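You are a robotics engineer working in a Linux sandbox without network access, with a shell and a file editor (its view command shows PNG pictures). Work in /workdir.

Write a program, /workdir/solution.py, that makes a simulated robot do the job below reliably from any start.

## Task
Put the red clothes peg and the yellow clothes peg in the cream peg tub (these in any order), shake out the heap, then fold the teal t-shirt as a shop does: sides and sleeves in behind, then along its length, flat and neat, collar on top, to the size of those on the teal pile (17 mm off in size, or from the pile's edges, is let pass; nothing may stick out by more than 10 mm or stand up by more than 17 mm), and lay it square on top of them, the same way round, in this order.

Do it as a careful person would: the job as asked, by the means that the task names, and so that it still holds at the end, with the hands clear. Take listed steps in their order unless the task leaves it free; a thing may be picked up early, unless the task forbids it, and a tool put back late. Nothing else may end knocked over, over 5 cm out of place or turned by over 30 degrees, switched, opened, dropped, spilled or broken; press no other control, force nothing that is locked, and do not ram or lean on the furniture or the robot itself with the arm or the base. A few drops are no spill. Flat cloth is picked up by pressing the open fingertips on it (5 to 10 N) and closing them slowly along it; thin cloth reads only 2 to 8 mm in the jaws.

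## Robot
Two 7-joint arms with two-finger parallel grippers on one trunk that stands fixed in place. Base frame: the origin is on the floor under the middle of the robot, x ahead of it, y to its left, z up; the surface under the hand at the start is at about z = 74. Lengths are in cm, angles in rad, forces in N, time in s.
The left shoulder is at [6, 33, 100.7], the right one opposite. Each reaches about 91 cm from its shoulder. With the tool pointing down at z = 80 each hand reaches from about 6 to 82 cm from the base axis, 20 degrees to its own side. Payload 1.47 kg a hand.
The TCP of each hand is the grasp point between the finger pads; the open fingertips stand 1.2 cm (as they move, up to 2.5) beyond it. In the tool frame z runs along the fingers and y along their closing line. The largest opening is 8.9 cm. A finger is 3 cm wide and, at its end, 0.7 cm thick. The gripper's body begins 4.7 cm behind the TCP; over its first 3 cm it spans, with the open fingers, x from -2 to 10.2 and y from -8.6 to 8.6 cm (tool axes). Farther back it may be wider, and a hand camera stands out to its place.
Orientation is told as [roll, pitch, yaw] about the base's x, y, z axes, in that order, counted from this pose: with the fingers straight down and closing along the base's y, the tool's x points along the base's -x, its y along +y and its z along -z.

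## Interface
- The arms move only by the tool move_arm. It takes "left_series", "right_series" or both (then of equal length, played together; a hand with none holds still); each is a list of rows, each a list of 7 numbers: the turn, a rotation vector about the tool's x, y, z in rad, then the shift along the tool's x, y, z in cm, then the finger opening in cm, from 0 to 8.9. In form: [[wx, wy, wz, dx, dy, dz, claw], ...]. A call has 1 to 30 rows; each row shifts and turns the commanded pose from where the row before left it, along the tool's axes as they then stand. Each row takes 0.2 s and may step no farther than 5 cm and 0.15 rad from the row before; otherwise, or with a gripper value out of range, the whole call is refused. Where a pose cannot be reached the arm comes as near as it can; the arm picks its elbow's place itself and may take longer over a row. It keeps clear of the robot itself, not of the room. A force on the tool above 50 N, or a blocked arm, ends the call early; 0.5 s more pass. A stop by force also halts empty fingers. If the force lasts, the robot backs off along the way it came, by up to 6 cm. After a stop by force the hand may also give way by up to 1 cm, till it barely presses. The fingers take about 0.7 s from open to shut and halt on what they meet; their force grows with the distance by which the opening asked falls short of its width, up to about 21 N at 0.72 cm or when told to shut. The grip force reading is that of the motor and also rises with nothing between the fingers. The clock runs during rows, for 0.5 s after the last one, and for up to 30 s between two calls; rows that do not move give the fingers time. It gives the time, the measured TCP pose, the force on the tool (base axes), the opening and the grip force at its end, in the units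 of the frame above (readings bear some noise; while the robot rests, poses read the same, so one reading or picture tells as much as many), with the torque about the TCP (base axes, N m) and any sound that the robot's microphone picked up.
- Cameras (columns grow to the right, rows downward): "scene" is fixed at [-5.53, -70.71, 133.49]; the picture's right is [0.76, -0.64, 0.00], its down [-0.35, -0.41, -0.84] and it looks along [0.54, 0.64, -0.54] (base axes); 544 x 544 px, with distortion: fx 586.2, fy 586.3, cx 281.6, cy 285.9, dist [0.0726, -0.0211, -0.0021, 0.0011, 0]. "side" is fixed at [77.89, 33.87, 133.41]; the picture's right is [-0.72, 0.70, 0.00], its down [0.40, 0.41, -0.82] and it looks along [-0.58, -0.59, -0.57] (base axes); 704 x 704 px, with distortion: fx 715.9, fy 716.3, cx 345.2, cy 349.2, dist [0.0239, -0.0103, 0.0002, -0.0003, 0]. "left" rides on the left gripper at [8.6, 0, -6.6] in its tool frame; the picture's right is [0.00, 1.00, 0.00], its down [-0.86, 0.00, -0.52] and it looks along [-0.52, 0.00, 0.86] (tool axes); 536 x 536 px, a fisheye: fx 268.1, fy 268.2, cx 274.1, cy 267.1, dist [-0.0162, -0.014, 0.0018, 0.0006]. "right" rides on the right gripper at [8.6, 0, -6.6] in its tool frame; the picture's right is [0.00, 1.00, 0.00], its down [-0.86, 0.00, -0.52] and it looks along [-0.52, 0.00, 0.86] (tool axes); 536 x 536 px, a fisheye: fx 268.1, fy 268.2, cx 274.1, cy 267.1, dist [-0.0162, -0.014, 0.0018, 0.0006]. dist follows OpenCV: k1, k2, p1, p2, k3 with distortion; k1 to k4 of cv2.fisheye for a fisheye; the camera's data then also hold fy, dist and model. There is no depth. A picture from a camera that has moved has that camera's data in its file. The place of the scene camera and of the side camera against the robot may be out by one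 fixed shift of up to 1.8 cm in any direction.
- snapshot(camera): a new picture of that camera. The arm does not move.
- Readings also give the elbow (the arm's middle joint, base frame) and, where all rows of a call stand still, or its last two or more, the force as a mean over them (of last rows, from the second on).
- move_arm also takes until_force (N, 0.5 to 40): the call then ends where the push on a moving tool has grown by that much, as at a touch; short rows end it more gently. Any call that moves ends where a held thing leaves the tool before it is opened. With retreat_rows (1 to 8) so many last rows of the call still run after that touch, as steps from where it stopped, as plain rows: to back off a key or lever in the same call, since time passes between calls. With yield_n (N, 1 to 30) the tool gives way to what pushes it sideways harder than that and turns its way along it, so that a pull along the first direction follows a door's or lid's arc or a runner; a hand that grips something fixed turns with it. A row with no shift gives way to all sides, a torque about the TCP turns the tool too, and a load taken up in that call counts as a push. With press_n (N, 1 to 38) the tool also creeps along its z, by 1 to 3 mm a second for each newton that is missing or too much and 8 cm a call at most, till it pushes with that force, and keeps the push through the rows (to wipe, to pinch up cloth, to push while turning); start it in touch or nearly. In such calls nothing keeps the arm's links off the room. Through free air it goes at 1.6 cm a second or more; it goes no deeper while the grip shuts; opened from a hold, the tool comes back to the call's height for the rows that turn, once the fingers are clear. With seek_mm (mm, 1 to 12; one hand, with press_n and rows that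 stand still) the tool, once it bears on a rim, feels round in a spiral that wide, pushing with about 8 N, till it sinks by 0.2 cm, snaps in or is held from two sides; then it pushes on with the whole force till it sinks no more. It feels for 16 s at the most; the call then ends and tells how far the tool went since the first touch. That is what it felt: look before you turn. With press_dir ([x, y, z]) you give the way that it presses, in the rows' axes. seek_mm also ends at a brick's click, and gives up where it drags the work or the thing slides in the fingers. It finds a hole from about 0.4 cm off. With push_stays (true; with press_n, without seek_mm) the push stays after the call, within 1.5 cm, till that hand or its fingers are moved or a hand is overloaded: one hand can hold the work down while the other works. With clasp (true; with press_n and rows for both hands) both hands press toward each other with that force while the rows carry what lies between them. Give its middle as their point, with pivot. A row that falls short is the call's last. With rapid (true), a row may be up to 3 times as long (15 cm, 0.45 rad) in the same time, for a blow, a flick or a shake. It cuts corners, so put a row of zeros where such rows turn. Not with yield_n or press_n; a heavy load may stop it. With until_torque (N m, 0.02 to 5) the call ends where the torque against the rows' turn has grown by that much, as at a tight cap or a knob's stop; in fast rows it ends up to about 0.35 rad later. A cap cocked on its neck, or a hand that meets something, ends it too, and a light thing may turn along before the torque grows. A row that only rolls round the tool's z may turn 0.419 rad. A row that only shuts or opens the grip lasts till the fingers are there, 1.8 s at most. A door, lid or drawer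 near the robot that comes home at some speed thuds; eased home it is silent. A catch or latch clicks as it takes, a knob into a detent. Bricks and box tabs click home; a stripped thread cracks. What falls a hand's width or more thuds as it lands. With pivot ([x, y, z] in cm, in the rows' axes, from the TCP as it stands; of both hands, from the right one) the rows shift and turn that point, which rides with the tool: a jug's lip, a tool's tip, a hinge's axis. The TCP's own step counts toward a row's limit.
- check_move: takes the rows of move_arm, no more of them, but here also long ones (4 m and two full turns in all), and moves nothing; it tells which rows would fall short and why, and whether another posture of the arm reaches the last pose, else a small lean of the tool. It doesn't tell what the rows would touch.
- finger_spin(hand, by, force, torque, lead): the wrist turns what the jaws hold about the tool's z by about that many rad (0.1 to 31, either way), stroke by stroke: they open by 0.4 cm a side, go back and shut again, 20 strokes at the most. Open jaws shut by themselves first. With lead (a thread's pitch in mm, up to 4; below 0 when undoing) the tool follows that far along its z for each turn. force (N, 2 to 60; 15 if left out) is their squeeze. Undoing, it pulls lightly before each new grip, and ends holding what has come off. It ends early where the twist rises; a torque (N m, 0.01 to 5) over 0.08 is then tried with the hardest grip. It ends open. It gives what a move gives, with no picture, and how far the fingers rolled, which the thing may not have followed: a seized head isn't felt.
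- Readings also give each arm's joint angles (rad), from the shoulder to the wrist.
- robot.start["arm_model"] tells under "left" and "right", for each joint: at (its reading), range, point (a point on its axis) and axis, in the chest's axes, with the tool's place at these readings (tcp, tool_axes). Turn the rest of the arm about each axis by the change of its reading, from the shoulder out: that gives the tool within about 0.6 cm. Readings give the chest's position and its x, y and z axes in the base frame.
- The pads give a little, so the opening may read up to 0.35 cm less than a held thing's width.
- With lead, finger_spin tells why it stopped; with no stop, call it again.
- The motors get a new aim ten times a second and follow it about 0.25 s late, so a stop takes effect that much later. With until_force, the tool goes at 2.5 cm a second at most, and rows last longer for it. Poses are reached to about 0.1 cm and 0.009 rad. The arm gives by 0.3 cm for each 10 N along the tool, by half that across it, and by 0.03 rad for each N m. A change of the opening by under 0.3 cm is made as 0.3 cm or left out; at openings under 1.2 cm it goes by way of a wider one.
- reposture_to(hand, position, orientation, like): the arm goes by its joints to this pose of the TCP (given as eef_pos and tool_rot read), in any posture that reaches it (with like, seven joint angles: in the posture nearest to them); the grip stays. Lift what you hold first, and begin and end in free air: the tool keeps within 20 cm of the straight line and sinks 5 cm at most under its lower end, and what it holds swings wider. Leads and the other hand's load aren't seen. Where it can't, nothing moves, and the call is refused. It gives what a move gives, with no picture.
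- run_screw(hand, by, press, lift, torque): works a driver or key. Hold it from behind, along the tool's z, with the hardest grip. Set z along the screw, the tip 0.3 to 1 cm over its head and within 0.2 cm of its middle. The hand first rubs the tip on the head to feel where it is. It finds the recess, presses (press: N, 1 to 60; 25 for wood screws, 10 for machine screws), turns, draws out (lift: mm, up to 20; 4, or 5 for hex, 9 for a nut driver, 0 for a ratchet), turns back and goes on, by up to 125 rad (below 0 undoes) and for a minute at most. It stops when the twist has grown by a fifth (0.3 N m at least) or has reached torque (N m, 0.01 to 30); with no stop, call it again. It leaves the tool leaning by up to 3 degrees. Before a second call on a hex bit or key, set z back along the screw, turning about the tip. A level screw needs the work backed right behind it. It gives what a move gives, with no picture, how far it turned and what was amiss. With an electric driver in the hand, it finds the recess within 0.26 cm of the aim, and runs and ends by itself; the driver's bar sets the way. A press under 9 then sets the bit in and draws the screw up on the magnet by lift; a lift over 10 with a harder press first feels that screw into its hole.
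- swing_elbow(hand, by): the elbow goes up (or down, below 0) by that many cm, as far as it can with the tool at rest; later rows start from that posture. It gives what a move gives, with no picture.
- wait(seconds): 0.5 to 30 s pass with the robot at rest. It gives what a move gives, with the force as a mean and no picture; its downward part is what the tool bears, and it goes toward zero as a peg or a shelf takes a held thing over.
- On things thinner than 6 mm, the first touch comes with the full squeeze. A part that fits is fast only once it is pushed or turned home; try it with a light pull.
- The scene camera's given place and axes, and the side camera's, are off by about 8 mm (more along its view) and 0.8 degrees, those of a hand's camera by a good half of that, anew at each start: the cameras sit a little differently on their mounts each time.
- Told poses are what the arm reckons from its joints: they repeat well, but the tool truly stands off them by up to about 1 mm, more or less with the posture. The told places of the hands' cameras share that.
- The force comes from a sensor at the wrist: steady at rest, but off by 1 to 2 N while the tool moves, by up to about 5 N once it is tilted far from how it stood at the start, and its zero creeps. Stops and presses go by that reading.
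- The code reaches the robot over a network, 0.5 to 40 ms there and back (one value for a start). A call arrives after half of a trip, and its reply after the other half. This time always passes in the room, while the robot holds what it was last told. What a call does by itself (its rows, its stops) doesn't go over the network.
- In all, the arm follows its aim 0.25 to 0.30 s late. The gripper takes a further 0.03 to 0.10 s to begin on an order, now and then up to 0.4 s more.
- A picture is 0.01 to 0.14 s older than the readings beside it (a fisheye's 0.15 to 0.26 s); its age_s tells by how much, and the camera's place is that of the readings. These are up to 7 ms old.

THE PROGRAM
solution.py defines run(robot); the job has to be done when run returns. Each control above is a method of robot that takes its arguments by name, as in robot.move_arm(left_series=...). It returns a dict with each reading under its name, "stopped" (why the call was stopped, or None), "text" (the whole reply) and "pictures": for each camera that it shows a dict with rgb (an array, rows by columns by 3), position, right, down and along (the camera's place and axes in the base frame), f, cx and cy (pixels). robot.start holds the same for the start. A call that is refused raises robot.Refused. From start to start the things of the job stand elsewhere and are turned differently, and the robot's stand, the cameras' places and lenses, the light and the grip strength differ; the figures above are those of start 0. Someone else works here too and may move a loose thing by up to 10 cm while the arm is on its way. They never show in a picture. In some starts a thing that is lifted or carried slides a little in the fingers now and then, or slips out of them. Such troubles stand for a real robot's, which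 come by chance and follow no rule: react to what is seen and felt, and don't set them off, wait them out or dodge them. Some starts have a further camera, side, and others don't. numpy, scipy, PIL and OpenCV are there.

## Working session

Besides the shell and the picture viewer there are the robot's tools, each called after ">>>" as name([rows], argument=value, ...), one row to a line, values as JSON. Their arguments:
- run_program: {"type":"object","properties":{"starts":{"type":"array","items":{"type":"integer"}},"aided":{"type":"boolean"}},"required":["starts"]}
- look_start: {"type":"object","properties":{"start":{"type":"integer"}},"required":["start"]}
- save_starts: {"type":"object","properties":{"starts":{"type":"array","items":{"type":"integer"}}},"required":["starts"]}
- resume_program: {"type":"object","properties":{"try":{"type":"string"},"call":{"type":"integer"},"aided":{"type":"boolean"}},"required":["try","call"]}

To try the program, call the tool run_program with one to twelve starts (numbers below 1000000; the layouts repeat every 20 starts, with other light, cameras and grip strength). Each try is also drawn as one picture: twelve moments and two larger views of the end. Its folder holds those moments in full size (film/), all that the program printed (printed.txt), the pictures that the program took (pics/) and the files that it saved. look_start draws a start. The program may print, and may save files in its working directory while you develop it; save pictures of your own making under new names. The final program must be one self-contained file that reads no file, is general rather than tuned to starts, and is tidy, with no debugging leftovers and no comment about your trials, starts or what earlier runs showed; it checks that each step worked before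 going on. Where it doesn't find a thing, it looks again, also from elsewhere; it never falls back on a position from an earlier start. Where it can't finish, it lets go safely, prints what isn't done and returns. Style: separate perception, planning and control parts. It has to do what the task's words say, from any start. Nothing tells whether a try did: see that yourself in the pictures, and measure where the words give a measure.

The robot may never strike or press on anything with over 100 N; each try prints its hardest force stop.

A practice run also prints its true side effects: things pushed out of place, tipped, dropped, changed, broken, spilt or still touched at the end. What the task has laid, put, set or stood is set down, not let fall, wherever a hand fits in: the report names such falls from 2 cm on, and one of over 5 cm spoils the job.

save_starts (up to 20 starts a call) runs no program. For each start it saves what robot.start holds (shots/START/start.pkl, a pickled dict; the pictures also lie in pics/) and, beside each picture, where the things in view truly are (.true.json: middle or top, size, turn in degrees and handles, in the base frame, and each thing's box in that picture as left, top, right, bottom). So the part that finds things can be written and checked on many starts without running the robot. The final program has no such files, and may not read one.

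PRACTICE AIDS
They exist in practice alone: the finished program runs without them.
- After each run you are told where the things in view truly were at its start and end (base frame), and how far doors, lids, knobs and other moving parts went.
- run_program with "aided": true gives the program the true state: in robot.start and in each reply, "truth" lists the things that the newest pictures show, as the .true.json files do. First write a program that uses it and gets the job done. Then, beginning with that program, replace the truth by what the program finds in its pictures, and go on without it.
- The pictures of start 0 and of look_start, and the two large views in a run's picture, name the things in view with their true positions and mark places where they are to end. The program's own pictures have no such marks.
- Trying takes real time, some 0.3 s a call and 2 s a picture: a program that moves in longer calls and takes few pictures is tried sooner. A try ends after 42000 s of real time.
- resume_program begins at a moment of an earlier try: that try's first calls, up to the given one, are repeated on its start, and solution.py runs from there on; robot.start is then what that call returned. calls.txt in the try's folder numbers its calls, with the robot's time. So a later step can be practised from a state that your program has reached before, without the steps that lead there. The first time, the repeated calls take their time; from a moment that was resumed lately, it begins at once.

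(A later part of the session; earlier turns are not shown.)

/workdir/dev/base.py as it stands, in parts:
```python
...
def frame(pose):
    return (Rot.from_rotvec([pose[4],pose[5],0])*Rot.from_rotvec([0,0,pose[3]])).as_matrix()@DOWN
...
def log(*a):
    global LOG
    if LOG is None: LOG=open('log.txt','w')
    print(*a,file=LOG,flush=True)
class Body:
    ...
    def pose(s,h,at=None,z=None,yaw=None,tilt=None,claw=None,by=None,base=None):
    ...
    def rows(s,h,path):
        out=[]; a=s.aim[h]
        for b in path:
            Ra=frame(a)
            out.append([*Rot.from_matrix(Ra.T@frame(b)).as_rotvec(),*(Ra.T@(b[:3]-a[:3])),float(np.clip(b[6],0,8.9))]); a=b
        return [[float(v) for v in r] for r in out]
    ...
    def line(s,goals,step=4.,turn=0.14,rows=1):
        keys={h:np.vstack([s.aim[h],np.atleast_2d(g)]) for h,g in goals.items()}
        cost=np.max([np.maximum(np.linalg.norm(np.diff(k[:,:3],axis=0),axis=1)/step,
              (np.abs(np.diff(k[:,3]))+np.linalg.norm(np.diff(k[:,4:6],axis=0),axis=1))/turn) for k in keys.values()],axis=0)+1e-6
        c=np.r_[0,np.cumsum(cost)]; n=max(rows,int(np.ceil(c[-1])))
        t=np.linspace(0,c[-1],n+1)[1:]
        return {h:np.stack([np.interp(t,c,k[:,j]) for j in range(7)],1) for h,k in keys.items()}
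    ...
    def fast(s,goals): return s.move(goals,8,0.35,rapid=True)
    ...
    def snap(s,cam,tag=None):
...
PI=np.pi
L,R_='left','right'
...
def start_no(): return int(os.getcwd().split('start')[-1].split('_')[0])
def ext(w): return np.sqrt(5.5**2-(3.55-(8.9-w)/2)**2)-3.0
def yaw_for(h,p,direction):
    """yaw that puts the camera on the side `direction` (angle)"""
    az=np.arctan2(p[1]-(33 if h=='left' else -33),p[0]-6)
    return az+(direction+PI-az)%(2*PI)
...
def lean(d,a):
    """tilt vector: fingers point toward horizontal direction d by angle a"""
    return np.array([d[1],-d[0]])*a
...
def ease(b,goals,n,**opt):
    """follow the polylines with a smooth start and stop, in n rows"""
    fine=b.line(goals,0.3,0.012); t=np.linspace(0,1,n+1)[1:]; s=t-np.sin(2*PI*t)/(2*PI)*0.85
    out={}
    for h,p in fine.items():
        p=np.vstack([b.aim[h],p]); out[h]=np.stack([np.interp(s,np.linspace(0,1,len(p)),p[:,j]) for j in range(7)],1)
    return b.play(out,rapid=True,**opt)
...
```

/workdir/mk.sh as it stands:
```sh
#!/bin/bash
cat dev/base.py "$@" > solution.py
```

```bash
cd /workdir; cat dev/base.py; cat dev/e5.py
```

```text
import numpy as np, cv2, time, pickle
from scipy.spatial.transform import Rotation as Rot, Slerp

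TABLE=74.0
DOWN=np.diag([-1.,1.,-1.])
def project(pic,P):
    P=np.asarray(P,float); d=P-np.asarray(pic['position'])
    x=d@np.asarray(pic['right']); y=d@np.asarray(pic['down']); z=d@np.asarray(pic['along'])
    k=pic['dist']
    if pic['model']=='fisheye':
        r=np.hypot(x,y)+1e-9; t=np.arctan2(r,z); t2=t*t
        s=t*(1+t2*(k[0]+t2*(k[1]+t2*(k[2]+t2*k[3]))))/r
        u,v=x*s,y*s; ok=t<1.15
    else:
        zz=np.maximum(z,1e-3); a,b=x/zz,y/zz; r2=a*a+b*b
        g=1+r2*(k[0]+r2*(k[1]+r2*k[4]))
        u=a*g+2*k[2]*a*b+k[3]*(r2+2*a*a); v=b*g+k[2]*(r2+2*b*b)+2*k[3]*a*b
        ok=(z>1)&(r2<1)
    u=u*pic['f']+pic['cx']; v=v*pic['fy']+pic['cy']
    return np.stack([np.where(ok,u,-1e4),np.where(ok,v,-1e4)],-1)
def topview(pic,z=TABLE,x0=5,x1=95,y0=-85,y1=65,res=0.15):
    # rows: x from far to near, columns: y from left to right
    X,Y=np.meshgrid(np.arange(x1,x0,-res),np.arange(y1,y0,-res),indexing='ij')
    uv=project(pic,np.stack([X,Y,np.full_like(X,z)],-1)).astype(np.float32)
    return cv2.remap(pic['rgb'],uv[...,0],uv[...,1],cv2.INTER_LINEAR)
def grid(im,x1=95,y1=65,res=0.15,step=10):
    im=im.copy()
    for x in range(-100,200,step):
        r=int(round((x1-x)/res))
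        if 0<=r<im.shape[0]: im[r,::3]=(255,255,255); cv2.putText(im,str(x),(0,r-2),0,0.4,(255,0,0),1)
    for y in range(-100,200,step):
        c=int(round((y1-y)/res))
        if 0<=c<im.shape[1]: im[::3,c]=(255,255,255); cv2.putText(im,str(y),(c+2,12),0,0.4,(255,0,0),1)
    return im

HANDS=('left','right')
def frame(pose):
    return (Rot.from_rotvec([pose[4],pose[5],0])*Rot.from_rotvec([0,0,pose[3]])).as_matrix()@DOWN
def unframe(R,near):
    z=R[:,2]; ax=np.cross([0,0,-1.],z); s=np.linalg.norm(ax)
    t=ax/s*np.arctan2(s,-z[2]) if s>1e-9 else np.zeros(3)
    M=Rot.from_rotvec(-t).as_matrix()@R@DOWN
    yaw=np.arctan2(M[1,0],M[0,0])
    return near+(yaw-near+np.pi)%(2*np.pi)-np.pi,t[0],t[1]
LOG=None
def log(*a):
    global LOG
    if LOG is None: LOG=open('log.txt','w')
    print(*a,file=LOG,flush=True)
class Body:
    def __init__(s,robot):
        s.robot=robot; s.r=robot.start; s.aim={}; s.n=0
        for h in HANDS:
            p=s.r[h+'_eef_pos']; az=np.arctan2(p[1]-(33 if h=='left' else -33),p[0]-6)
            j7=s.r[h+'_joint angles'][6]*(1 if h=='left' else -1)
            s.aim[h]=np.array([0,0,0,az+np.pi+j7,0,0,s.r[h+'_finger_gap'] if s.r[h+'_finger_gap']>1 else 0.]); s.sync(h)
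    def measured(s,h):
        R=Rot.from_euler('xyz',s.r[h+'_tool_rot']).as_matrix()@DOWN
        return np.array([*s.r[h+'_eef_pos'],*unframe(R,s.aim[h][3]),s.aim[h][6]])
    def sync(s,h): s.aim[h]=s.measured(h)
    def pose(s,h,at=None,z=None,yaw=None,tilt=None,claw=None,by=None,base=None):
        q=(s.aim[h] if base is None else base).copy()
        if at is not None: q[:len(at)]=at
        if z is not None: q[2]=z
        if by is not None: q[:3]+=by
        if yaw is not None: q[3]=yaw
        if tilt is not None: q[4:6]=tilt
        if claw is not None: q[6]=claw
        return q
    def rows(s,h,path):
        out=[]; a=s.aim[h]
        for b in path:
            Ra=frame(a)
            out.append([*Rot.from_matrix(Ra.T@frame(b)).as_rotvec(),*(Ra.T@(b[:3]-a[:3])),float(np.clip(b[6],0,8.9))]); a=b
        return [[float(v) for v in r] for r in out]
    def play(s,paths,**opt):
        n=len(next(iter(paths.values())))
        for i in range(0,n,30):
            t0=time.time()
            s.r=s.robot.move_arm(**{h+'_series':s.rows(h,p[i:i+30]) for h,p in paths.items()},**opt); s.n+=1
            for h,p in paths.items():
                s.aim[h]=p[i:i+30][-1].copy(); m=s.measured(h); e=m-s.aim[h]
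                log(f"#{s.n} t={s.r['time']} rt={time.time()-t0:.0f} n={len(p[i:i+30])} {h[0]} {np.round(m[:6],2).tolist()} err={np.round(e[:3],2).tolist()} F={s.r[h+'_ft_force']} gap={s.r[h+'_finger_gap']} g={s.r[h+'_grip_force']} {opt or ''} {s.r['stopped'] or ''}",
                    ' | '.join(l for l in s.r['text'].split('\n') if not l.startswith(('time','left_','right_','chest')) and 'joints allow' not in l))
                if s.r['stopped'] or np.abs(e[:3]).max()>1.2 or np.abs(e[3:6]).max()>0.08: s.sync(h)
                elif 'press_n' in opt: s.aim[h][2]=m[2]-0.3
                elif len(p[i:i+30])>1 and np.linalg.norm(p[i:i+30][-1][:3]-p[i:i+30][-2][:3])<0.6: s.aim[h][:3]=m[:3]
            if s.r['stopped']: return False
        return True
    def line(s,goals,step=4.,turn=0.14,rows=1):
        keys={h:np.vstack([s.aim[h],np.atleast_2d(g)]) for h,g in goals.items()}
        cost=np.max([np.maximum(np.linalg.norm(np.diff(k[:,:3],axis=0),axis=1)/step,
              (np.abs(np.diff(k[:,3]))+np.linalg.norm(np.diff(k[:,4:6],axis=0),axis=1))/turn) for k in keys.values()],axis=0)+1e-6
        c=np.r_[0,np.cumsum(cost)]; n=max(rows,int(np.ceil(c[-1])))
        t=np.linspace(0,c[-1],n+1)[1:]
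        return {h:np.stack([np.interp(t,c,k[:,j]) for j in range(7)],1) for h,k in keys.items()}
    def move(s,goals,step=4.,turn=0.14,rows=1,**opt):
        return s.play(s.line(goals,step,turn,rows),**opt)
    def fast(s,goals): return s.move(goals,8,0.35,rapid=True)
    def claw(s,hands,w,rows=1,**opt): return s.move({h:s.pose(h,claw=w) for h in hands},rows=rows,**opt)
    def snap(s,cam,tag=None):
        r=s.robot.snapshot(camera=cam); s.n+=1
        t=[t for t in r.get('truth',[]) if t['name']=='teal t-shirt']
        log(f'#{s.n} snap',cam,{k:t[0][k] for k in ('own_corners','neck','lies_open','top_z') if k in t[0]} if t else '')
        p=r['pictures'][cam]
        if tag:
            pickle.dump(dict(p,truth=r.get('truth'),tool=s.measured(cam) if cam in HANDS else None),open(f'v_{tag}_{cam}.pkl','wb'))
            cv2.imwrite(f'v_{tag}_{cam}.png',p['rgb'][...,::-1])
        return p
    def shirt(s):
        t=[t for t in s.r.get('truth',[]) if t['name']=='teal t-shirt']
        return t[0] if t else None
PI=np.pi
L,R_='left','right'

import os
def start_no(): return int(os.getcwd().split('start')[-1].split('_')[0])
def ext(w): return np.sqrt(5.5**2-(3.55-(8.9-w)/2)**2)-3.0
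def yaw_for(h,p,direction):
    """yaw that puts the camera on the side `direction` (angle)"""
    az=np.arctan2(p[1]-(33 if h=='left' else -33),p[0]-6)
    return az+(direction+PI-az)%(2*PI)
def pinch(b,spots,w=4.,force=7,close_rows=4,above=8):
    """spots: hand -> (x,y,yaw[,tx,ty])"""
    top={h:b.pose(h,at=[s[0],s[1],TABLE+ext(w)+above],yaw=s[2],tilt=s[3:5] if len(s)>3 else [0,0],claw=w) for h,s in spots.items()}
    b.fast(top)
    b.move({h:b.pose(h,z=TABLE+ext(w)+0.5) for h in spots},step=3)
    b.play({h:np.array([b.pose(h,claw=c) for c in [w]*3+list(np.linspace(w,0,close_rows+1)[1:])]) for h in spots},press_n=force)
    return {h:b.r[h+'_finger_gap'] for h in spots}
def survey(b,tag,c=(45,0)):
    b.fast({L:[b.pose(L,z=max(b.aim[L][2],95),claw=8.9),b.pose(L,at=[c[0],c[1]+13,112],yaw=PI,tilt=[0,0],claw=8.9)],
            R_:[b.pose(R_,z=max(b.aim[R_][2],95),claw=8.9),b.pose(R_,at=[c[0],c[1]-13,112],yaw=PI,tilt=[0,0],claw=8.9)]})
    return b.snap(L,tag),b.snap(R_,tag)
def unit(v): v=np.asarray(v,float); return v/np.linalg.norm(v)
def ang(v): return np.arctan2(v[1],v[0])
def lean(d,a):
    """tilt vector: fingers point toward horizontal direction d by angle a"""
    return np.array([d[1],-d[0]])*a
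def edge_pinch(b,spots,w=3.4,force=6,floor=TABLE,above=6,tag=None):
    """spots: hand -> (m, n, camera direction); the finger at m stays put, the other sweeps in along n"""
    top={h:b.pose(h,at=[*(m-n*w/2),floor+ext(w)+above],yaw=yaw_for(h,m,ang(c)),tilt=[0,0],claw=w) for h,(m,n,c) in spots.items()}
    b.fast(top)
    b.move({h:b.pose(h,z=floor+ext(w)+0.6) for h in spots},step=3)
    cl=[w,w,*np.linspace(w,1.4,4)[1:],0,0]; sh=[0,0.01,*np.linspace(0,(w-1.4)/2,4)[1:],w/2-0.2,w/2-0.19]
    b.play({h:np.array([b.pose(h,claw=c,by=[*(n*s),0]) for c,s in zip(cl,sh)]) for h,(m,n,_) in spots.items()},press_n=force)
    if tag:
        for h in spots: b.snap(h,tag)
def arc(b,land,n,rise=0.8,h1=1.2,tilt=0.,rows=10):
    paths={}
    for h,q in land.items():
        a=b.aim[h]; r=np.linalg.norm(q-a[:2])/2; P=[]
        for t in np.linspace(0,1,rows+1)[1:]:
            s=(1-np.cos(PI*t))/2; tl=tilt*t
            tip=np.array([*(a[:2]+(q-a[:2])*s),a[2]-2.43+(TABLE+h1-a[2]+2.43)*t+rise*r*np.sin(PI*t)])
            p=b.pose(h,tilt=lean(-n,tl)); p[:3]=tip-2.43*frame(p)[:,2]; P.append(p)
        paths[h]=np.array(P)
    b.play(paths,rapid=True)
def let_go(b,hands,w=3.5,away=(0,0),up=8):
    b.play({h:np.array([b.pose(h,claw=w,by=[0,0,0.02]),b.pose(h,claw=w,by=[0,0,0.04]),b.pose(h,claw=w,by=[away[0]*.5,away[1]*.5,1]),b.pose(h,claw=w,by=[away[0],away[1],up/2]),b.pose(h,claw=w,by=[away[0],away[1],up])]) for h in hands})

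def ease(b,goals,n,**opt):
    """follow the polylines with a smooth start and stop, in n rows"""
    fine=b.line(goals,0.3,0.012); t=np.linspace(0,1,n+1)[1:]; s=t-np.sin(2*PI*t)/(2*PI)*0.85
    out={}
    for h,p in fine.items():
        p=np.vstack([b.aim[h],p]); out[h]=np.stack([np.interp(s,np.linspace(0,1,len(p)),p[:,j]) for j in range(7)],1)
    return b.play(out,rapid=True,**opt)
def tip_pose(b,h,tip,tilt=(0,0),claw=0.,side=None):
    """pose with the shut tips at `tip`; with side (a horizontal direction), the finger on that side is there"""
    p=b.pose(h,tilt=tilt,claw=claw); R=frame(p); y=R[:,1]
    p[:3]=np.asarray(tip)-ext(claw)*R[:,2]
    if side is not None: p[:3]-=y*np.sign(y[:2]@side)*claw/2
    return p
def fold_arc(b,land,n,h1,tilt,rise=0.9,rows=10):
    paths={}
    for h,q in land.items():
        a=b.aim[h]; r=np.linalg.norm(q-a[:2])/2; P=[]
        for t in np.r_[np.linspace(0,1,rows+1)[1:-1],0.985,1]:
            s=(1-np.cos(PI*t))/2
            tip=np.array([*(a[:2]+(q-a[:2])*s),a[2]-2.43+(TABLE+h1[h]-a[2]+2.43)*t+rise*r*np.sin(PI*t)])
            P.append(tip_pose(b,h,tip,lean(-n,tilt[h]*t)))
        paths[h]=np.array(P)
    b.play(paths,rapid=True)
def stroke(b,hands,n,z,length=4.,w=2.5):
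    """open, then draw the rear finger forward over the edge"""
    P={}
    for h in hands:
        a=b.aim[h]; tip=a[:3]+2.43*frame(a)[:,2]; tl=a[4:6]; lift=w*np.sin(np.linalg.norm(tl))
        at=lambda s,dz,k=1,c=w: tip_pose(b,h,[*(tip[:2]+n*s),dz],tl*k,c,-n)
        P[h]=np.array([at(0,tip[2]+lift/2,1,w/2+.1),at(0,tip[2]+lift),at(0.02,tip[2]+lift),at(length*.3,z[h]+lift*.8,.8),at(length*.65,z[h]+lift*.6,.6),at(length,z[h]+lift*.4,.4),at(length+1,z[h]+4,.2),at(length+1,z[h]+8,0)])
    b.play(P,rapid=True)
def shirt_frame(b):
    t=b.shirt(); C=np.array(t['own_corners'])[:,:2]; N=np.array(t['neck'][:2])
    o=C[:2].mean(0); v=unit(N-o); u=np.array([v[1],-v[0]])
    H=sorted(C[:2],key=lambda p:-p@u); S=sorted(C[2:],key=lambda p:-p@u)
    log('frame',o,v,[np.round([(p-o)@u,(p-o)@v],1) for p in [*H,*S,N]])
    return o,u,v,H,S,N
def run(robot):
    b=Body(robot); sg={L:1,R_:-1}; yc=-2; X=np.array([1.,0])
    Y={h:b.aim[h][1] for h in HANDS}
    ease(b,{h:b.pose(h,at=[14,Y[h],121]) for h in HANDS},11)
    b.snap('side','h1');b.snap('scene','h1')
    ease(b,{h:[b.pose(h,at=[x,Y[h],z]) for x,z in [(16,118),(28,111),(61,79),(64.5,77.3)]] for h in HANDS},18)
    b.snap('side','h2')
    stroke(b,HANDS,X,{h:74.8 for h in HANDS},3.)
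    survey(b,'flat',(43,yc))
    o,u,v,H,S,N=shirt_frame(b)
    if (N-o)@v<39: return
        far,near=(L,R_) if s>0 else (R_,L); n=-s*u
        m={far:H[i]+n*1.7+v*1.7,near:S[i]+n*2.2-v*1.5}
        edge_pinch(b,{far:(m[far],n,-v),near:(m[near],n,-v)},w=3.,tag=f's{i}p')
        fold_arc(b,{h:p+n*(2*(s*(p-o)@u-(9.45 if h==near else 9.1))-0.6) for h,p in m.items()},n,{far:1.1,near:1.2+0.5*i},{far:0.35*i,near:0.6*i})
        b.snap(far,f's{i}a');b.snap(near,f's{i}a')
        stroke(b,HANDS,n,{far:75.1,near:75.2+0.5*i})
        b.fast({near:b.pose(near,at=[35,yc-s*15,100]),far:b.pose(far,at=[55,yc+s*15,100])})
        survey(b,f's{i}',(43,yc))
    b.snap('side','s1')
    t=b.shirt(); o2=np.array(t['own_corners'])[:2,:2].mean(0); N=np.array(t['neck'][:2])
    Ltot=(N-o)@v+0.5; vf=Ltot-23.2
    m={h:o+sg[h]*u*6.5+v*2.0 for h in HANDS}
    edge_pinch(b,{h:(m[h],v,sg[h]*u) for h in HANDS},w=3.2,tag='lp')
    fold_arc(b,{h:p+v*(2*(vf-2.0)-1.5) for h,p in m.items()},v,{h:2.4 for h in HANDS},{h:0.7 for h in HANDS},rows=14)
    b.snap(L,'la');b.snap('side','la')
    stroke(b,HANDS,v,{h:76.3 for h in HANDS})
    survey(b,'l',(38,yc));b.snap('side','l')
    log(b.shirt())
    C=np.array(b.shirt()['corners'])[:,:2]; e=C[np.argsort(C@v)[:2]].mean(0)
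    b.fast({L:b.pose(L,at=[40,35,112])})
    edge_pinch(b,{R_:(e+v*3.5,v,-u)},w=6.,floor=74.5,tag='tp')
    a=b.aim[R_]
    ease(b,{R_:[b.pose(R_,by=[*(v*5),10]),b.pose(R_,by=[*(v*16),22]),b.pose(R_,by=[*(v*18),30])]},10)
    b.snap('side','t1');b.snap('scene','t1');b.snap(L,'t1')
    c=np.array([43.1,-52.6]); d=np.array([np.cos(0.017),np.sin(0.017)]); yaw=0.5*PI+0.017
    ease(b,{R_:b.pose(R_,at=[*(c+d*13),106],yaw=yaw)},14)
    b.snap('side','t2');b.snap('scene','t2')
    ease(b,{R_:[tip_pose(b,R_,[*(c+d*s),z],lean(d,tl)) for s,z,tl in [(12,99.5,0),(7,95.5,0.1),(-6,83,0.6),(-9,80.3,0.85)]]},14)
    b.snap('side','t3');b.snap('scene','t3')
    a=b.aim[R_]; z=frame(a)[:,2]
    b.play({R_:np.array([b.pose(R_,claw=2,by=[0,0,.02]),b.pose(R_,claw=3.5,by=[*(-d*.5),0.4]),b.pose(R_,claw=3.5,by=[*(-d*2.5),0.6]),b.pose(R_,claw=3.5,by=[*(-d*5),2]),b.pose(R_,claw=3.5,by=[*(-d*5),6])])})
    b.fast({R_:b.pose(R_,at=[40,-52,108],yaw=PI,tilt=[0,0],claw=8.9)})
    b.snap('side','t4');b.snap('scene','t4');b.snap(R_,'t4')
    log(b.shirt())
```

View /workdir/start0/pics/000_scene.png

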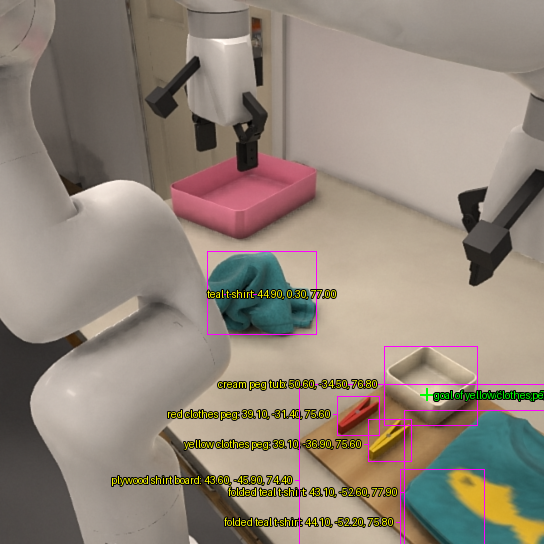

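```bash
cd /workdir; ls runs; ls runs/007*; cat dev/e2.py dev/e6.py; cat tv.py mont.py; cat dev/tthings.py
```

```text
002_start0
003_start0
003_start9
004_start0
004_start1
004_start10
004_start13
004_start14
004_start15
004_start16
004_start4
004_start5
004_start7
004_start8
004_start9
005_start0
005_start1
005_start10
005_start11
005_start2
005_start3
005_start4
005_start5
005_start6
005_start7
005_start8
005_start9
006_start0
007_start0
008_start1
008_start10
008_start11
008_start13
008_start15
008_start17
008_start18
008_start3
008_start5
008_start8
calls.txt
film
film.png
log.txt
pics
printed.txt
solution.py
v_flat_left.pkl
v_flat_left.png
v_flat_right.pkl
v_flat_right.png
v_h1_scene.pkl
v_h1_scene.png
v_h1_side.pkl
v_h1_side.png
v_h2_side.pkl
v_h2_side.png
v_l_left.pkl
v_l_left.png
v_l_right.pkl
v_l_right.png
v_l_side.pkl
v_l_side.png
v_la_left.pkl
v_la_left.png
v_la_side.pkl
v_la_side.png
v_lp_left.pkl
v_lp_left.png
v_lp_right.pkl
v_lp_right.png
v_s0_left.pkl
v_s0_left.png
v_s0_right.pkl
v_s0_right.png
v_s0a_left.pkl
v_s0a_left.png
v_s0a_right.pkl
v_s0a_right.png
v_s0p_left.pkl
v_s0p_left.png
v_s0p_right.pkl
v_s0p_right.png
v_s1_left.pkl
v_s1_left.png
v_s1_right.pkl
v_s1_right.png
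v_s1_side.pkl
v_s1_side.png
v_s1a_left.pkl
v_s1a_left.png
v_s1a_right.pkl
v_s1a_right.png
v_s1p_left.pkl
v_s1p_left.png
v_s1p_right.pkl
v_s1p_right.png
v_t1_left.pkl
v_t1_left.png
v_t1_scene.pkl
v_t1_scene.png
v_t1_side.pkl
v_t1_side.png
v_t2_scene.pkl
v_t2_scene.png
v_t2_side.pkl
v_t2_side.png
v_t3_scene.pkl
v_t3_scene.png
v_t3_side.pkl
v_t3_side.png
v_t4_right.pkl
v_t4_right.png
v_t4_scene.pkl
v_t4_scene.png
v_t4_side.pkl
v_t4_side.png
v_tp_right.pkl
v_tp_right.png
def run(robot):
    b=Body(robot); n=start_no()
    k=[0,1,4,5,7,15,8,9,10,13,14,16].index(n)
    w=[3,4.5,6][k%3]; shake=[0,1,2,1,2,0,2,0,1,1,2,0][k]; fling=k%2
    log('variant',w,shake,fling)
    survey(b,'a')
    t=b.shirt(); c=np.array(t['centre'][:2]); S=sorted([np.array(p[:2]) for p in t['own_corners'][2:]],key=lambda p:-p[1])
    spots={}
    for h,p in zip(HANDS,S):
        d=(p-c)/np.linalg.norm(p-c); q=p-1.2*d
        spots[h]=(*q,yaw_for(h,q,np.arctan2(d[1],d[0])))
    pinch(b,spots,w)
    b.snap(L,'b');b.snap(R_,'b')
    yc=-3; Y={L:1.5*PI,R_:0.5*PI}; sg={L:1,R_:-1}
    b.move({h:[b.pose(h,z=82),b.pose(h,at=[45,yc+sg[h]*20,116],yaw=Y[h])] for h in HANDS},step=5,turn=0.15,rapid=True)
    b.move({h:b.pose(h,by=[0,sg[h]*10,0]) for h in HANDS},step=0.5,until_force=4)
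    b.snap('side','c');b.snap('scene','c');b.snap(L,'c')
    b.move({h:b.pose(h,by=[0,-sg[h]*0.7,0]) for h in HANDS})
    if shake==1: b.play({h:np.array([b.pose(h,by=[0,0,d]) for d in (8,-4,8,-4,8,0,0)]) for h in HANDS},rapid=True)
    if shake==2: b.play({h:np.array([b.pose(h,by=[d,0,0]) for d in (7,-7,7,-7,7,0,0)]) for h in HANDS},rapid=True)
    b.snap('side','d');b.snap('scene','d');b.snap(R_,'d')
    if fling:
        b.play({h:np.array([b.pose(h,at=[x,b.aim[h][1],z]) for x,z in [(38,116),(30,116),(36,116),(48,114),(60,108),(60,98),(52,90),(44,86),(38,83),(33,81),(29,79),(27,78)]]) for h in HANDS},rapid=True)
    else:
        b.move({h:[b.pose(h,at=[x,b.aim[h][1],z]) for x,z in [(60,116),(62,110),(45,90),(27,78)]] for h in HANDS},step=4.5)
    b.snap('side','e')
    b.claw(HANDS,4)
    survey(b,'f')
    b.snap('side','f')
def things(b): return {t['name']+('T' if 'fold' in t['name'] and t['centre'][2]>77.3 else ''):t for t in b.r.get('truth',[])}
def cam_pose(b,h,cam,yaw,tilt=(0,0)):
    p=b.pose(h,yaw=yaw,tilt=tilt,claw=8.9); p[:3]=np.array(cam)-frame(p)@[8.6,0,-6.6]; return p
def run(robot):
    b=Body(robot); T=things(b)
    for h in HANDS: pickle.dump(dict(robot.start['pictures'][h],truth=robot.start['truth'],tool=b.measured(h)),open(f'v_c0_{h}.pkl','wb'))
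    C={L:np.array(T['teal t-shirt']['centre'][:2]),R_:np.array(T['plywood shirt board']['centre'][:2])}
    for i,(d,z,yaw,tl) in enumerate([((0,-5),108,PI/2,0),((8,0),116,PI,0),((2,5),108,PI,0.5),((0,7),111,1.45*PI,0)]):
        ease(b,{h:cam_pose(b,h,[*(C[h]+d),z],yaw,lean([1,0],tl)) for h in HANDS},9)
        for h in HANDS: b.snap(h,f'c{i+1}')
    b.fast({L:b.pose(L,at=[40,20,110],yaw=PI)})
    T.update(things(b)); tub=T['cream peg tub']; ty=np.radians(tub['yaw'])+PI/2; ta=np.array([np.cos(ty),np.sin(ty)]); tb=np.array([-ta[1],ta[0]])
    for i,n in enumerate(['red clothes peg','yellow clothes peg']):
        g=T[n]; a=np.radians(g['yaw'])+PI/2; a=(a+PI/2)%PI-PI/2; c=np.array(g['centre'][:2])
        ease(b,{R_:b.pose(R_,at=[*c,88],yaw=PI+a,claw=3.6)},8)
        b.snap(R_,f'g{i}')
        T.update(things(b)); g=T[n]
        if np.linalg.norm(g['centre'][:2]-c)>0.3: log('moved',c,g)
        a=np.radians(g['yaw'])+PI/2; a=(a+PI/2)%PI-PI/2; c=np.array(g['centre'][:2])
        ease(b,{R_:[b.pose(R_,at=[*c,84],yaw=PI+a),b.pose(R_,at=[*c,74.8+0.25+2.43],yaw=PI+a)]},7)
        b.claw([R_],0)
        ease(b,{R_:b.pose(R_,z=85)},4)
        b.snap(R_,f'k{i}'); T.update(things(b)); tub=T['cream peg tub']
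        q=np.array(tub['centre'][:2])+tb*(1.9 if i==0 else -1.9)
        ease(b,{R_:b.pose(R_,at=[*q,85],yaw=PI+ty)},6)
        b.snap(R_,f'm{i}')
        ease(b,{R_:b.pose(R_,z=78.6)},4)
        b.move({R_:b.pose(R_,z=77.5)},step=0.3,until_force=3)
        b.claw([R_],2.8)
        ease(b,{R_:b.pose(R_,z=90)},4)
        b.snap(R_,f'n{i}'); log(things(b).get(n),things(b).get('cream peg tub'))
    ease(b,{R_:cam_pose(b,R_,[*(C[R_]+(6,0)),112],PI)},7); b.snap(R_,'b0'); T.update(things(b))
    g=T['plywood shirt board']; a=np.radians(g['yaw'])+PI/2; c=np.array(g['centre'][:2]); u=np.array([-np.sin(a),np.cos(a)])
    ease(b,{R_:[b.pose(R_,at=[*(c-u*20),90],yaw=PI/2+a),b.pose(R_,at=[*(c-u*20),74+0.25+ext(8.9)],yaw=PI/2+a)]},12)
    b.snap(R_,'b1')
    if b.move({R_:b.pose(R_,by=[*(u*4),0])},step=0.5,until_force=14):
        ease(b,{R_:b.pose(R_,by=[*(u*3),0])},5)
        ease(b,{R_:[b.pose(R_,by=[*(-u*1),0]),b.pose(R_,by=[*(-u*2),15])]},6)
        ease(b,{R_:cam_pose(b,R_,[*(C[R_]+(6,5)),112],PI)},7); b.snap(R_,'b2'); log(things(b))
    else:
        ease(b,{R_:[b.pose(R_,by=[*(-u*1),0]),b.pose(R_,by=[*(-u*2),15])]},6)
import sys; sys.path.insert(0,'dev')
from base import *
from mont import mont
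import glob
def tv(f,res=0.16,box=(10,80,-40,35),z=74.3,truth=True):
    p=pickle.load(open(f,'rb'))
    x0,x1,y0,y1=box
    im=topview(p,z,x0,x1,y0,y1,res)[...,::-1].copy()
    for t in (p.get('truth') or []) if truth else []:
        if t['name']=='teal t-shirt' and 'own_corners' in t:
            for q,c in zip(t['own_corners']+[t['neck']],[(0,0,255),(0,0,255),(255,0,255),(255,0,255),(255,255,255)]):
                cv2.circle(im,(int((y1-q[1])/res),int((x1-q[0])/res)),3,c,1)
    cv2.putText(im,f.replace('runs/','').replace('.pkl',''),(3,14),0,0.5,(0,255,255),1)
    return im
if __name__=='__main__':
    mont([tv(f) for f in sys.argv[3:]],size=int(sys.argv[1]),cols=int(sys.argv[2]))
import sys,cv2,numpy as np,os
def mont(files,out='pics/t.png',size=500,cols=4):
    ims=[]
    for f in files:
        im=cv2.imread(f) if isinstance(f,str) else f
        h,w=im.shape[:2]; s=size/max(h,w)
        im=cv2.resize(im,(int(w*s),int(h*s)),interpolation=cv2.INTER_AREA)
        c=np.zeros((size,size,3),np.uint8); c[:im.shape[0],:im.shape[1]]=im
        if isinstance(f,str): cv2.putText(c,f.replace('runs/','').replace('/pics','').replace('.png',''),(3,14),0,0.5,(0,255,255),1)
        ims.append(c)
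    cols=min(cols,len(ims))
    while len(ims)%cols: ims.append(np.zeros_like(ims[0]))
    cv2.imwrite(out,np.vstack([np.hstack(ims[i:i+cols]) for i in range(0,len(ims),cols)]))
if __name__=='__main__': mont(sys.argv[3:],size=int(sys.argv[1]),cols=int(sys.argv[2]))
import pickle,glob,sys,time
exec(open('src/p0_head.py').read()+open('src/p1_camera.py').read()+open('src/p2_things.py').read())
np.set_printoptions(precision=2,suppress=True,linewidth=200)
M={}
for d in sorted(glob.glob('runs/008_*')):
    for h in HANDS: M[d,h]=calibrate_mount([pickle.load(open(f'{d}/v_c{i}_{h}.pkl','rb')) for i in range(5)])
    for tag,w in [('c0',8.9),('c2',8.9),('c3',8.9),('g0',3.7),('m1',1.5),('n1',2.8),('b0',8.9),('b2',8.9)]:
        s=pickle.load(open(f'{d}/v_{tag}_right.pkl','rb')); p=Picture(s,M[d,'right'],w)
        T={t['name']+('T' if 'fold' in t['name'] and t['centre'][2]>77.3 else ''):t for t in s['truth']}
        def e(pl,n,per):
            if pl is None or n not in T: return '      none     '
            return '%5.2f %5.2f %3.0f'%(*(pl.origin-T[n]['centre'][:2]),np.degrees(wrapped(pl.angle-np.radians(T[n]['yaw'])-PI/2,per)))
        t0=time.time(); fl=lambda n:T[n]['foot_top_z'][0] if n in T else 74.8
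        o=[e(find_peg(p,c,fl(c+' clothes peg')),c+' clothes peg',PI) for c in ('red','yellow')]+[e(find_tub(p),'cream peg tub',PI/2)]
        if w>8:
            bd=find_board(p); pl=find_pile(p,bd) if bd else None
            o+=[e(bd,'plywood shirt board',PI),e(pl and pl.place,'folded teal t-shirtT',2*PI),pl and '%.1f %.1f'%(pl.length,pl.width) or '']
        print(d[14:],tag,' | '.join(o),round(time.time()-t0,1))
pickle.dump(M,open('dev/mounts008.pkl','wb'))
```

```bash
cd /workdir; python mont.py 480 4 runs/007_start0/v_{h1_side,h2_side,flat_left,s0_left,s1_side,l_side,l_left,t1_side,t2_scene,t3_scene,t4_scene,t4_right}.png; cp pics/t.png pics/t1.png
```

```text
(no output)
```

View /workdir/pics/t1.png

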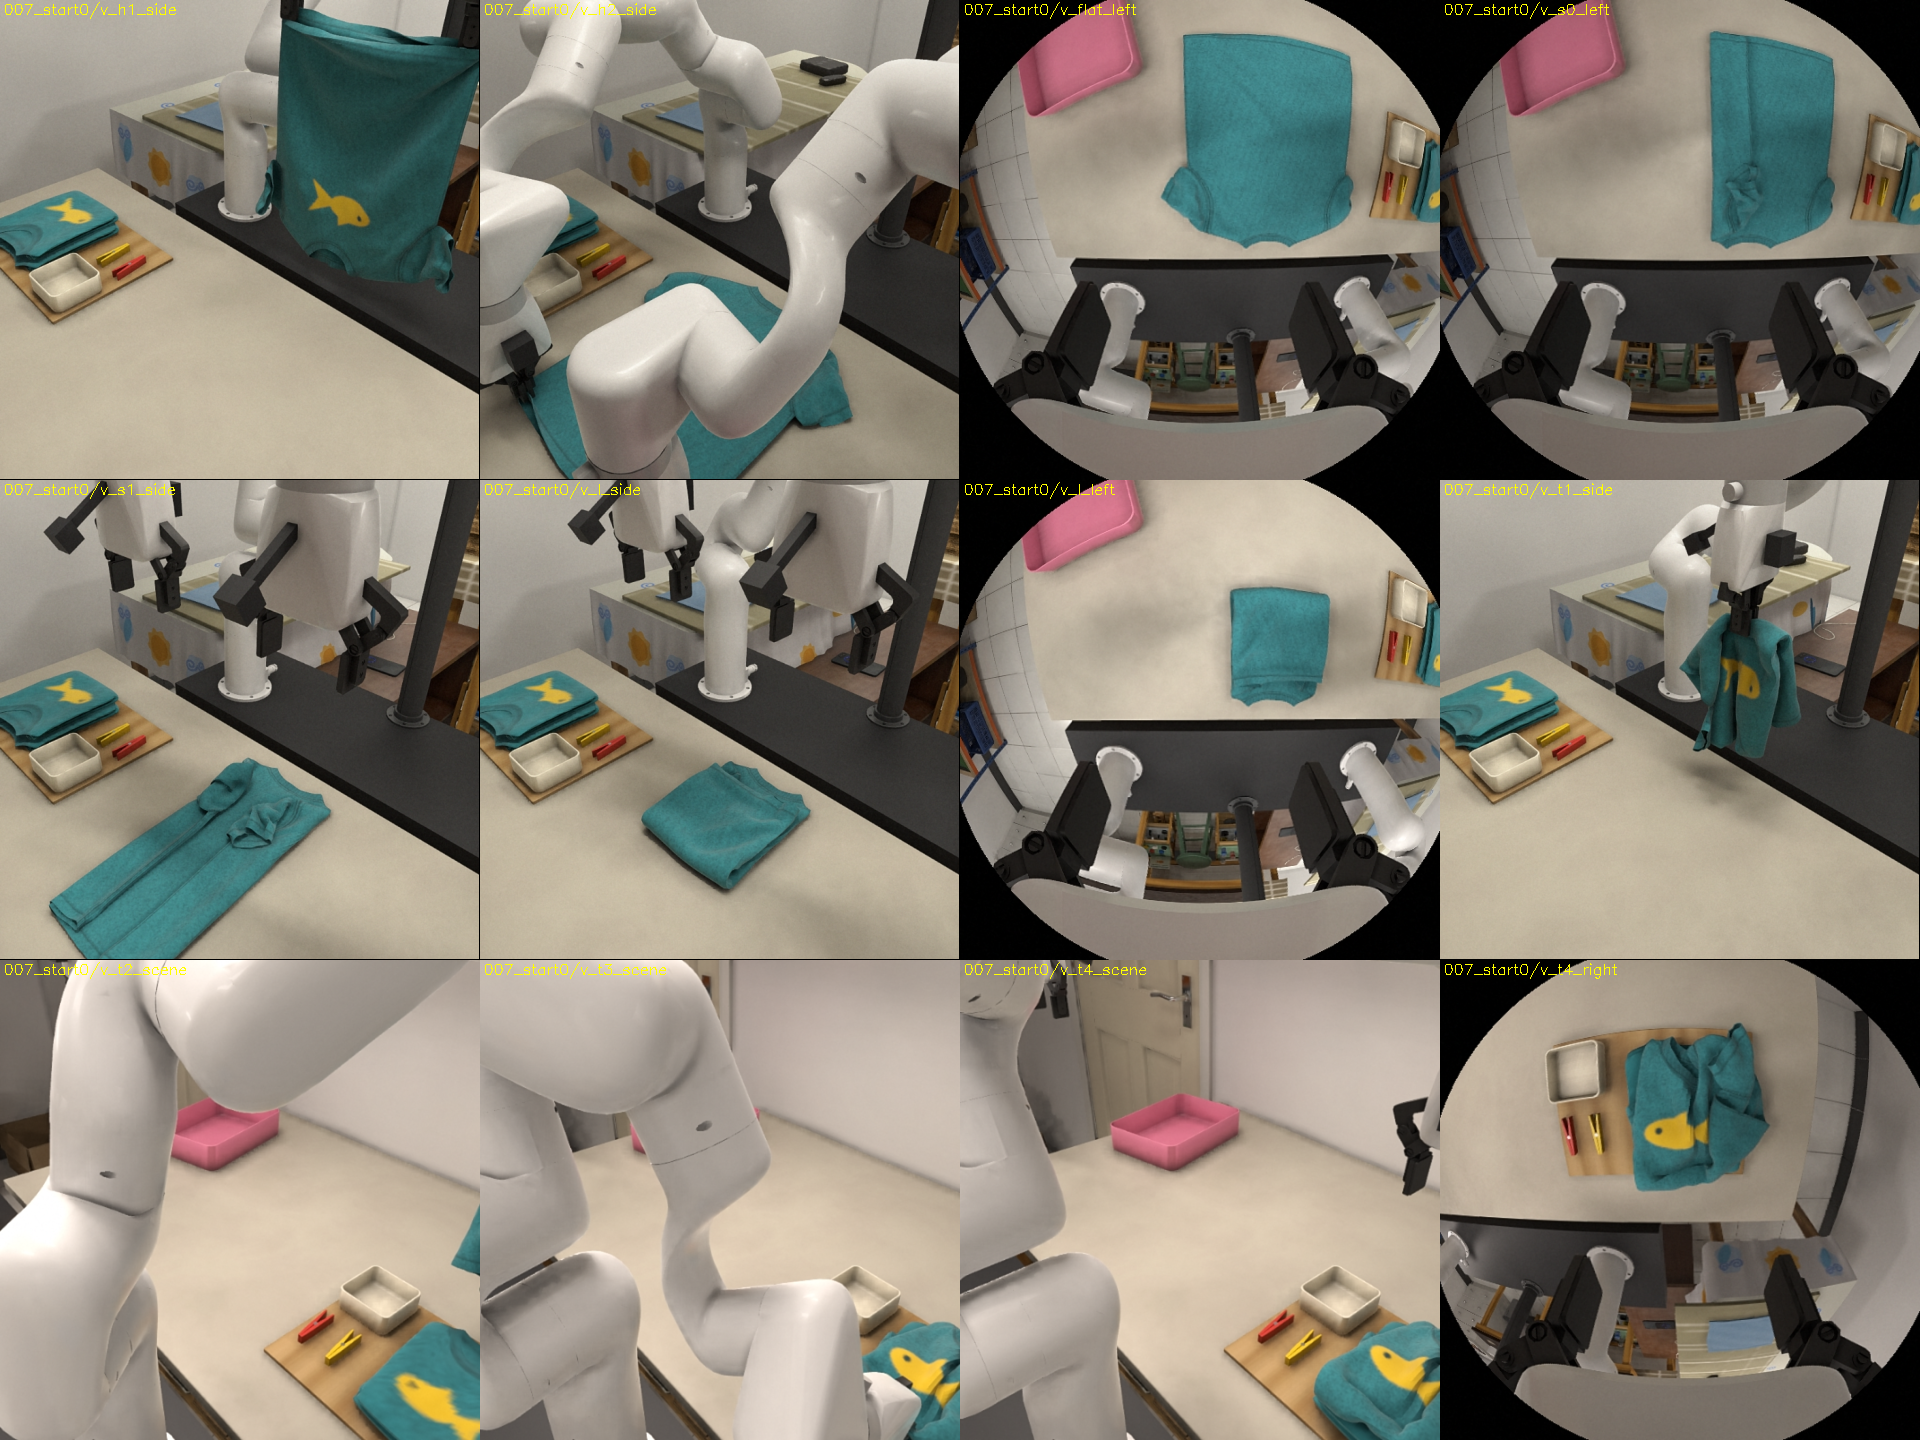

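```bash
cd /workdir; cat > dev/lay.py <<'E'
import pickle,json,glob,numpy as np
np.set_printoptions(precision=1,suppress=True,linewidth=200)
s=pickle.load(open('shots/0/start.pkl','rb'))
for h in ('left',):
    m=s['arm_model'][h]
    print(m if not isinstance(m,dict) else json.dumps(m)[:1800])
for k in range(20):
    T={}
    for f in glob.glob(f'shots/{k}/pics/*.true.json'):
        d=json.load(open(f))
        for t in (d if isinstance(d,list) else d['things']): T[t['name']]=t
    if k==0: print(T.keys()); print(T['teal t-shirt'])
    def corners(t):
        a=np.radians(t['yaw']); R=np.array([[np.cos(a),-np.sin(a)],[np.sin(a),np.cos(a)]])
        return np.array(t['centre'][:2])+np.array([[1,1],[1,-1],[-1,-1],[-1,1]])*np.array(t['size'][:2])/2@R.T
    b=T['plywood shirt board']; p=[T[n] for n in T if 'pink' in n]
    print(k,'board',b['centre'][:2],b['yaw'],'heap',T['teal t-shirt']['centre'][:2],'pink',corners(p[0]).round().astype(int).tolist() if p else None)
E
python dev/lay.py; cat runs/007_start0/calls.txt | cut -c1-110 | tail -62
```

```text
{"at": [0.75032, 0.04433, 0.08692, 1.73503, -0.00401, 1.36153, -2.30209], "range": [[-3.05433, 3.05433], [-2.02458, 2.05949], [-3.05433, 3.05433], [-0.05236, 3.15905], [-3.05433, 3.05433], [-1.65806, 3.10669], [-3.05433, 3.05433]], "point": [[6.0, 33.0, 0.0], [6.0, 33.0, 0.0], [6.95, 32.12, 29.27], [10.46, 28.22, 29.04], [33.98, 2.15, 29.54], [33.98, 2.15, 29.54], [39.07, -3.51, 19.85]], "axis": [[0.0, 0.0, -1.0], [0.6818, 0.7315, 0.0], [-0.0324, 0.0302, -0.999], [0.7426, 0.6697, -0.0038], [-0.6546, 0.7271, 0.2068], [0.7432, 0.6691, 0.0002], [-0.0008, 0.0007, 1.0]], "slides": [false, false, false, false, false, false, false], "tcp": [39.08, -3.52, 4.87], "tool_axes": [[-1.0, -0.0016, -0.0008], [-0.0016, 1.0, -0.0007], [0.0008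, -0.0007, -1.0]]}
dict_keys(['red clothes peg', 'peg tub', 'yellow clothes peg', 'teal t-shirt', 'folded teal t-shirt', 'plywood shirt board', 'cream peg tub'])
{'name': 'teal t-shirt', 'centre': [44.9, 0.3, 77.0], 'corners': [[34.1, 0.4, 75.1], [48.9, -11.1, 74.8], [54.5, -4.1, 74.2], [43.5, 9.1, 74.9]], 'top_z': 83.8, 'own_corners': [[37.8, -0.5, 74.2], [43.3, 0.1, 74.1], [48.5, -9.9, 74.1], [38.9, 7.8, 74.1]], 'lies_open': 0.2, 'neck': [53.5, -2.4, 74.4], 'box': [224, 146, 362, 284]}
0 board [43.6, -45.9] -90.0 heap [44.9, 0.3] pink None
1 board [40.6, -48.5] -99.0 heap [44.9, 0.3] pink None
2 board [40.6, -50.1] -89.0 heap [44.9, -4.7] pink None
3 board [48.3, -54.6] -91.0 heap [48.1, -7.3] pink None
4 board [42.1, -48.3] -92.0 heap [44.9, 0.3] pink None
5 board [41.3, -47.8] -84.0 heap [44.9, 0.3] pink None
6 board [43.3, -46.8] -95.0 heap [49.9, 0.3] pink None
7 board [42.6, -48.0] -87.0 heap [44.9, 0.3] pink None
8 board [42.1, -46.4] -88.0 heap [43.1, -2.2] pink None
9 board [41.7, -45.2] -89.0 heap [43.1, -2.3] pink None
10 board [41.9, -46.3] -89.0 heap [43.1, -2.3] pink None
11 board [40.4, -52.5] -89.0 heap [43.1, -7.3] pink None
12 board [46.7, -52.0] -90.0 heap [48.1, -7.2] pink None
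13 board [40.1, -53.0] -96.0 heap [43.1, -7.2] pink [[80, 35], [76, 13], [47, 18], [50, 40]]
14 board [40.4, -47.3] -96.0 heap [43.1, -2.2] pink None
15 board [41.6, -49.0] -80.0 heap [44.9, 0.3] pink None
16 board [42.2, -46.5] -89.0 heap [43.1, -2.3] pink None
17 board [40.0, -53.7] -86.0 heap [44.9, -4.7] pink [[74, 43], [73, 20], [44, 22], [45, 44]]
18 board [46.2, -57.6] -87.0 heap [48.1, -12.3] pink None
19 board [41.8, -48.4] -87.0 heap [44.9, 0.3] pink None
35 46.8 s snapshot
36 46.8 s snapshot
37 48.6 s move_arm
38 50.3 s move_arm
39 52.2 s move_arm
40 52.2 s snapshot
41 52.3 s snapshot
42 55.2 s move_arm
43 55.2 s snapshot
44 55.3 s snapshot
45 57.4 s move_arm
46 59.3 s move_arm
47 60.6 s move_arm
48 60.6 s snapshot
49 60.7 s snapshot
50 63.2 s move_arm
51 64.9 s move_arm
52 66.8 s move_arm
53 66.8 s snapshot
54 66.9 s snapshot
55 70.4 s move_arm
56 70.4 s snapshot
57 70.5 s snapshot
58 72.8 s move_arm
59 74.1 s move_arm
60 76.0 s move_arm
61 76.0 s snapshot
62 76.1 s snapshot
63 76.1 s snapshot
64 77.7 s move_arm
65 79.4 s move_arm
66 81.3 s move_arm
67 81.4 s snapshot
68 81.4 s snapshot
69 86.4 s move_arm
70 86.4 s snapshot
71 86.5 s snapshot
72 88.8 s move_arm
73 91.3 s move_arm
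74 91.3 s snapshot
75 91.3 s snapshot
76 91.4 s snapshot
77 93.5 s move_arm
78 95.4 s move_arm
79 96.3 s move_arm
80 98.2 s move_arm
81 98.2 s snapshot
82 101.6 s move_arm
83 101.6 s snapshot
84 101.7 s snapshot
85 101.7 s snapshot
86 105.2 s move_arm
87 105.2 s snapshot
88 105.3 s snapshot
89 108.7 s move_arm
90 108.7 s snapshot
91 108.7 s snapshot
92 110.3 s move_arm
93 112.4 s move_arm
94 112.4 s snapshot
95 112.5 s snapshot
96 112.5 s snapshot
```

```bash
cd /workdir
cat > dev/e7.py <<'E'
def things(b): return {t['name']+('T' if 'fold' in t['name'] and t['centre'][2]>77.3 else ''):t for t in b.r.get('truth',[])}
def tw(a): return np.array([np.cos(a),np.sin(a)])
def lay_path(b,c,a,t0,t1):
    d=tw(a); u=tw(a+PI/2); G={}
    for h,s in ((L,1),(R_,-1)):
        def at(s_,z,tl):
            p=b.pose(h,yaw=(1.5 if s>0 else 0.5)*PI+a,tilt=lean(d,tl),claw=0); p[:3]=np.array([*(c+d*s_+u*s*7.5),z])-2.43*frame(p)[:,2]; return p
        G[h]=[at(13,103,t0),at(13,98,t0),at(3,92,(t0+t1)/2),at(-7,83,t1),at(-10.5,80,t1),at(-14,82,t1),at(-14,90,t1/2)]
    return G
def run(robot):
    b=Body(robot); n=start_no(); T=things(b)
    if n==0:
        b.fast({L:b.pose(L,at=[45,20,105],yaw=1.5*PI),R_:b.pose(R_,at=[45,-20,105],yaw=.5*PI)})
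        b.fast({L:b.pose(L,at=[43,5.5,90]),R_:b.pose(R_,at=[43,-9.5,90])})
        b.fast({L:b.pose(L,at=[40,5.5,105]),R_:b.pose(R_,at=[40,-9.5,105])})
        for x,y,a in [(58,-22,0),(55,-25,0),(52,-20,0),(50,-25,0),(48,-15,0),(55,-30,0),(55,-25,-20),(50,-28,-25),(50,-22,-20),(48,-30,-30),(45,-25,-20),(45,-30,-35),(42,-35,-40),(50,-32,-20),(45,-28,-10)]:
            for t0,t1 in [(0.6,0.7),(0.4,0.5)]:
                P=b.line(lay_path(b,np.array([x,y]),np.radians(a),t0,t1),4.5,0.14)
                r=robot.check_move(**{h+'_series':b.rows(h,p[:30]) for h,p in P.items()})
                log(x,y,a,t0,t1,len(P[L]),r['text'][:400])
        return
    k=[3,11,12,13,17,18,2,1].index(n)
    g=T['plywood shirt board']; a=np.radians(g['yaw'])+PI/2; c=np.array(g['centre'][:2]); d=tw(a); u=tw(a+PI/2)
    zp=74+0.25+ext(8.9)
    def look():
        ease(b,{R_:b.pose(R_,at=[42,-40,112],yaw=PI)},9); b.snap(R_); t=things(b)
        log('RES',k,[(m,t[m]['centre'],t[m]['yaw']) for m in ('plywood shirt board','folded teal t-shirtT','cream peg tub') if m in t]); return t['plywood shirt board']
    def push(c,a,side,path,half):
        e=tw(a+side); yaw=yaw_for(R_,c-e*half,a+side+PI) if abs(side)>1 and abs(side)<2 else PI+a
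        ease(b,{R_:[b.pose(R_,at=[*(c-e*(half+3.5)),90],yaw=yaw),b.pose(R_,at=[*(c-e*(half+3.5)),zp],yaw=yaw)]},12)
        P=[b.pose(R_,at=[*(c-e*(half+1.3))])]+[b.pose(R_,at=[*(q-tw(an+side)*(half+1.3))],yaw=yaw+an-a) for q,an in path]
        ease(b,{R_:P},16)
        q,an=path[-1]; log('AIM',q,np.degrees(an)-90)
        ease(b,{R_:[b.pose(R_,by=[*(-tw(an+side)*1),0]),b.pose(R_,by=[*(-tw(an+side)*2),15])]},6)
    log('START',k,g['centre'],g['yaw'])
    if k<3:
        push(c,a,PI/2,[(c+tw(a+PI/2-[0.2,0.35,0.55][k])*12,a)],17)
    elif k<6:
        Rr=[70,45,28][k-3]; cor=c+d*Rr+u*4
        push(c,a,PI/2,[(cor+Rot.from_rotvec([0,0,-t]).apply([*(c-cor),0])[:2],a-t) for t in np.linspace(0,12/Rr,8)[1:]],17)
    else:
        push(c,a,0,[(c+d*12,a)],13)
    g=look(); a2=np.radians(g['yaw'])+PI/2; c2=np.array(g['centre'][:2])
    if k<6: push(c2,a2,-PI/2,[(c2+(c-c2)*t,a2+(a-a2)*t) for t in np.linspace(0,1,6)[1:]],17)
    else: push(c2,a2,PI,[(c,a)],13)
    look()
E
./mk.sh dev/e7.py
```

```text
(no output)
```

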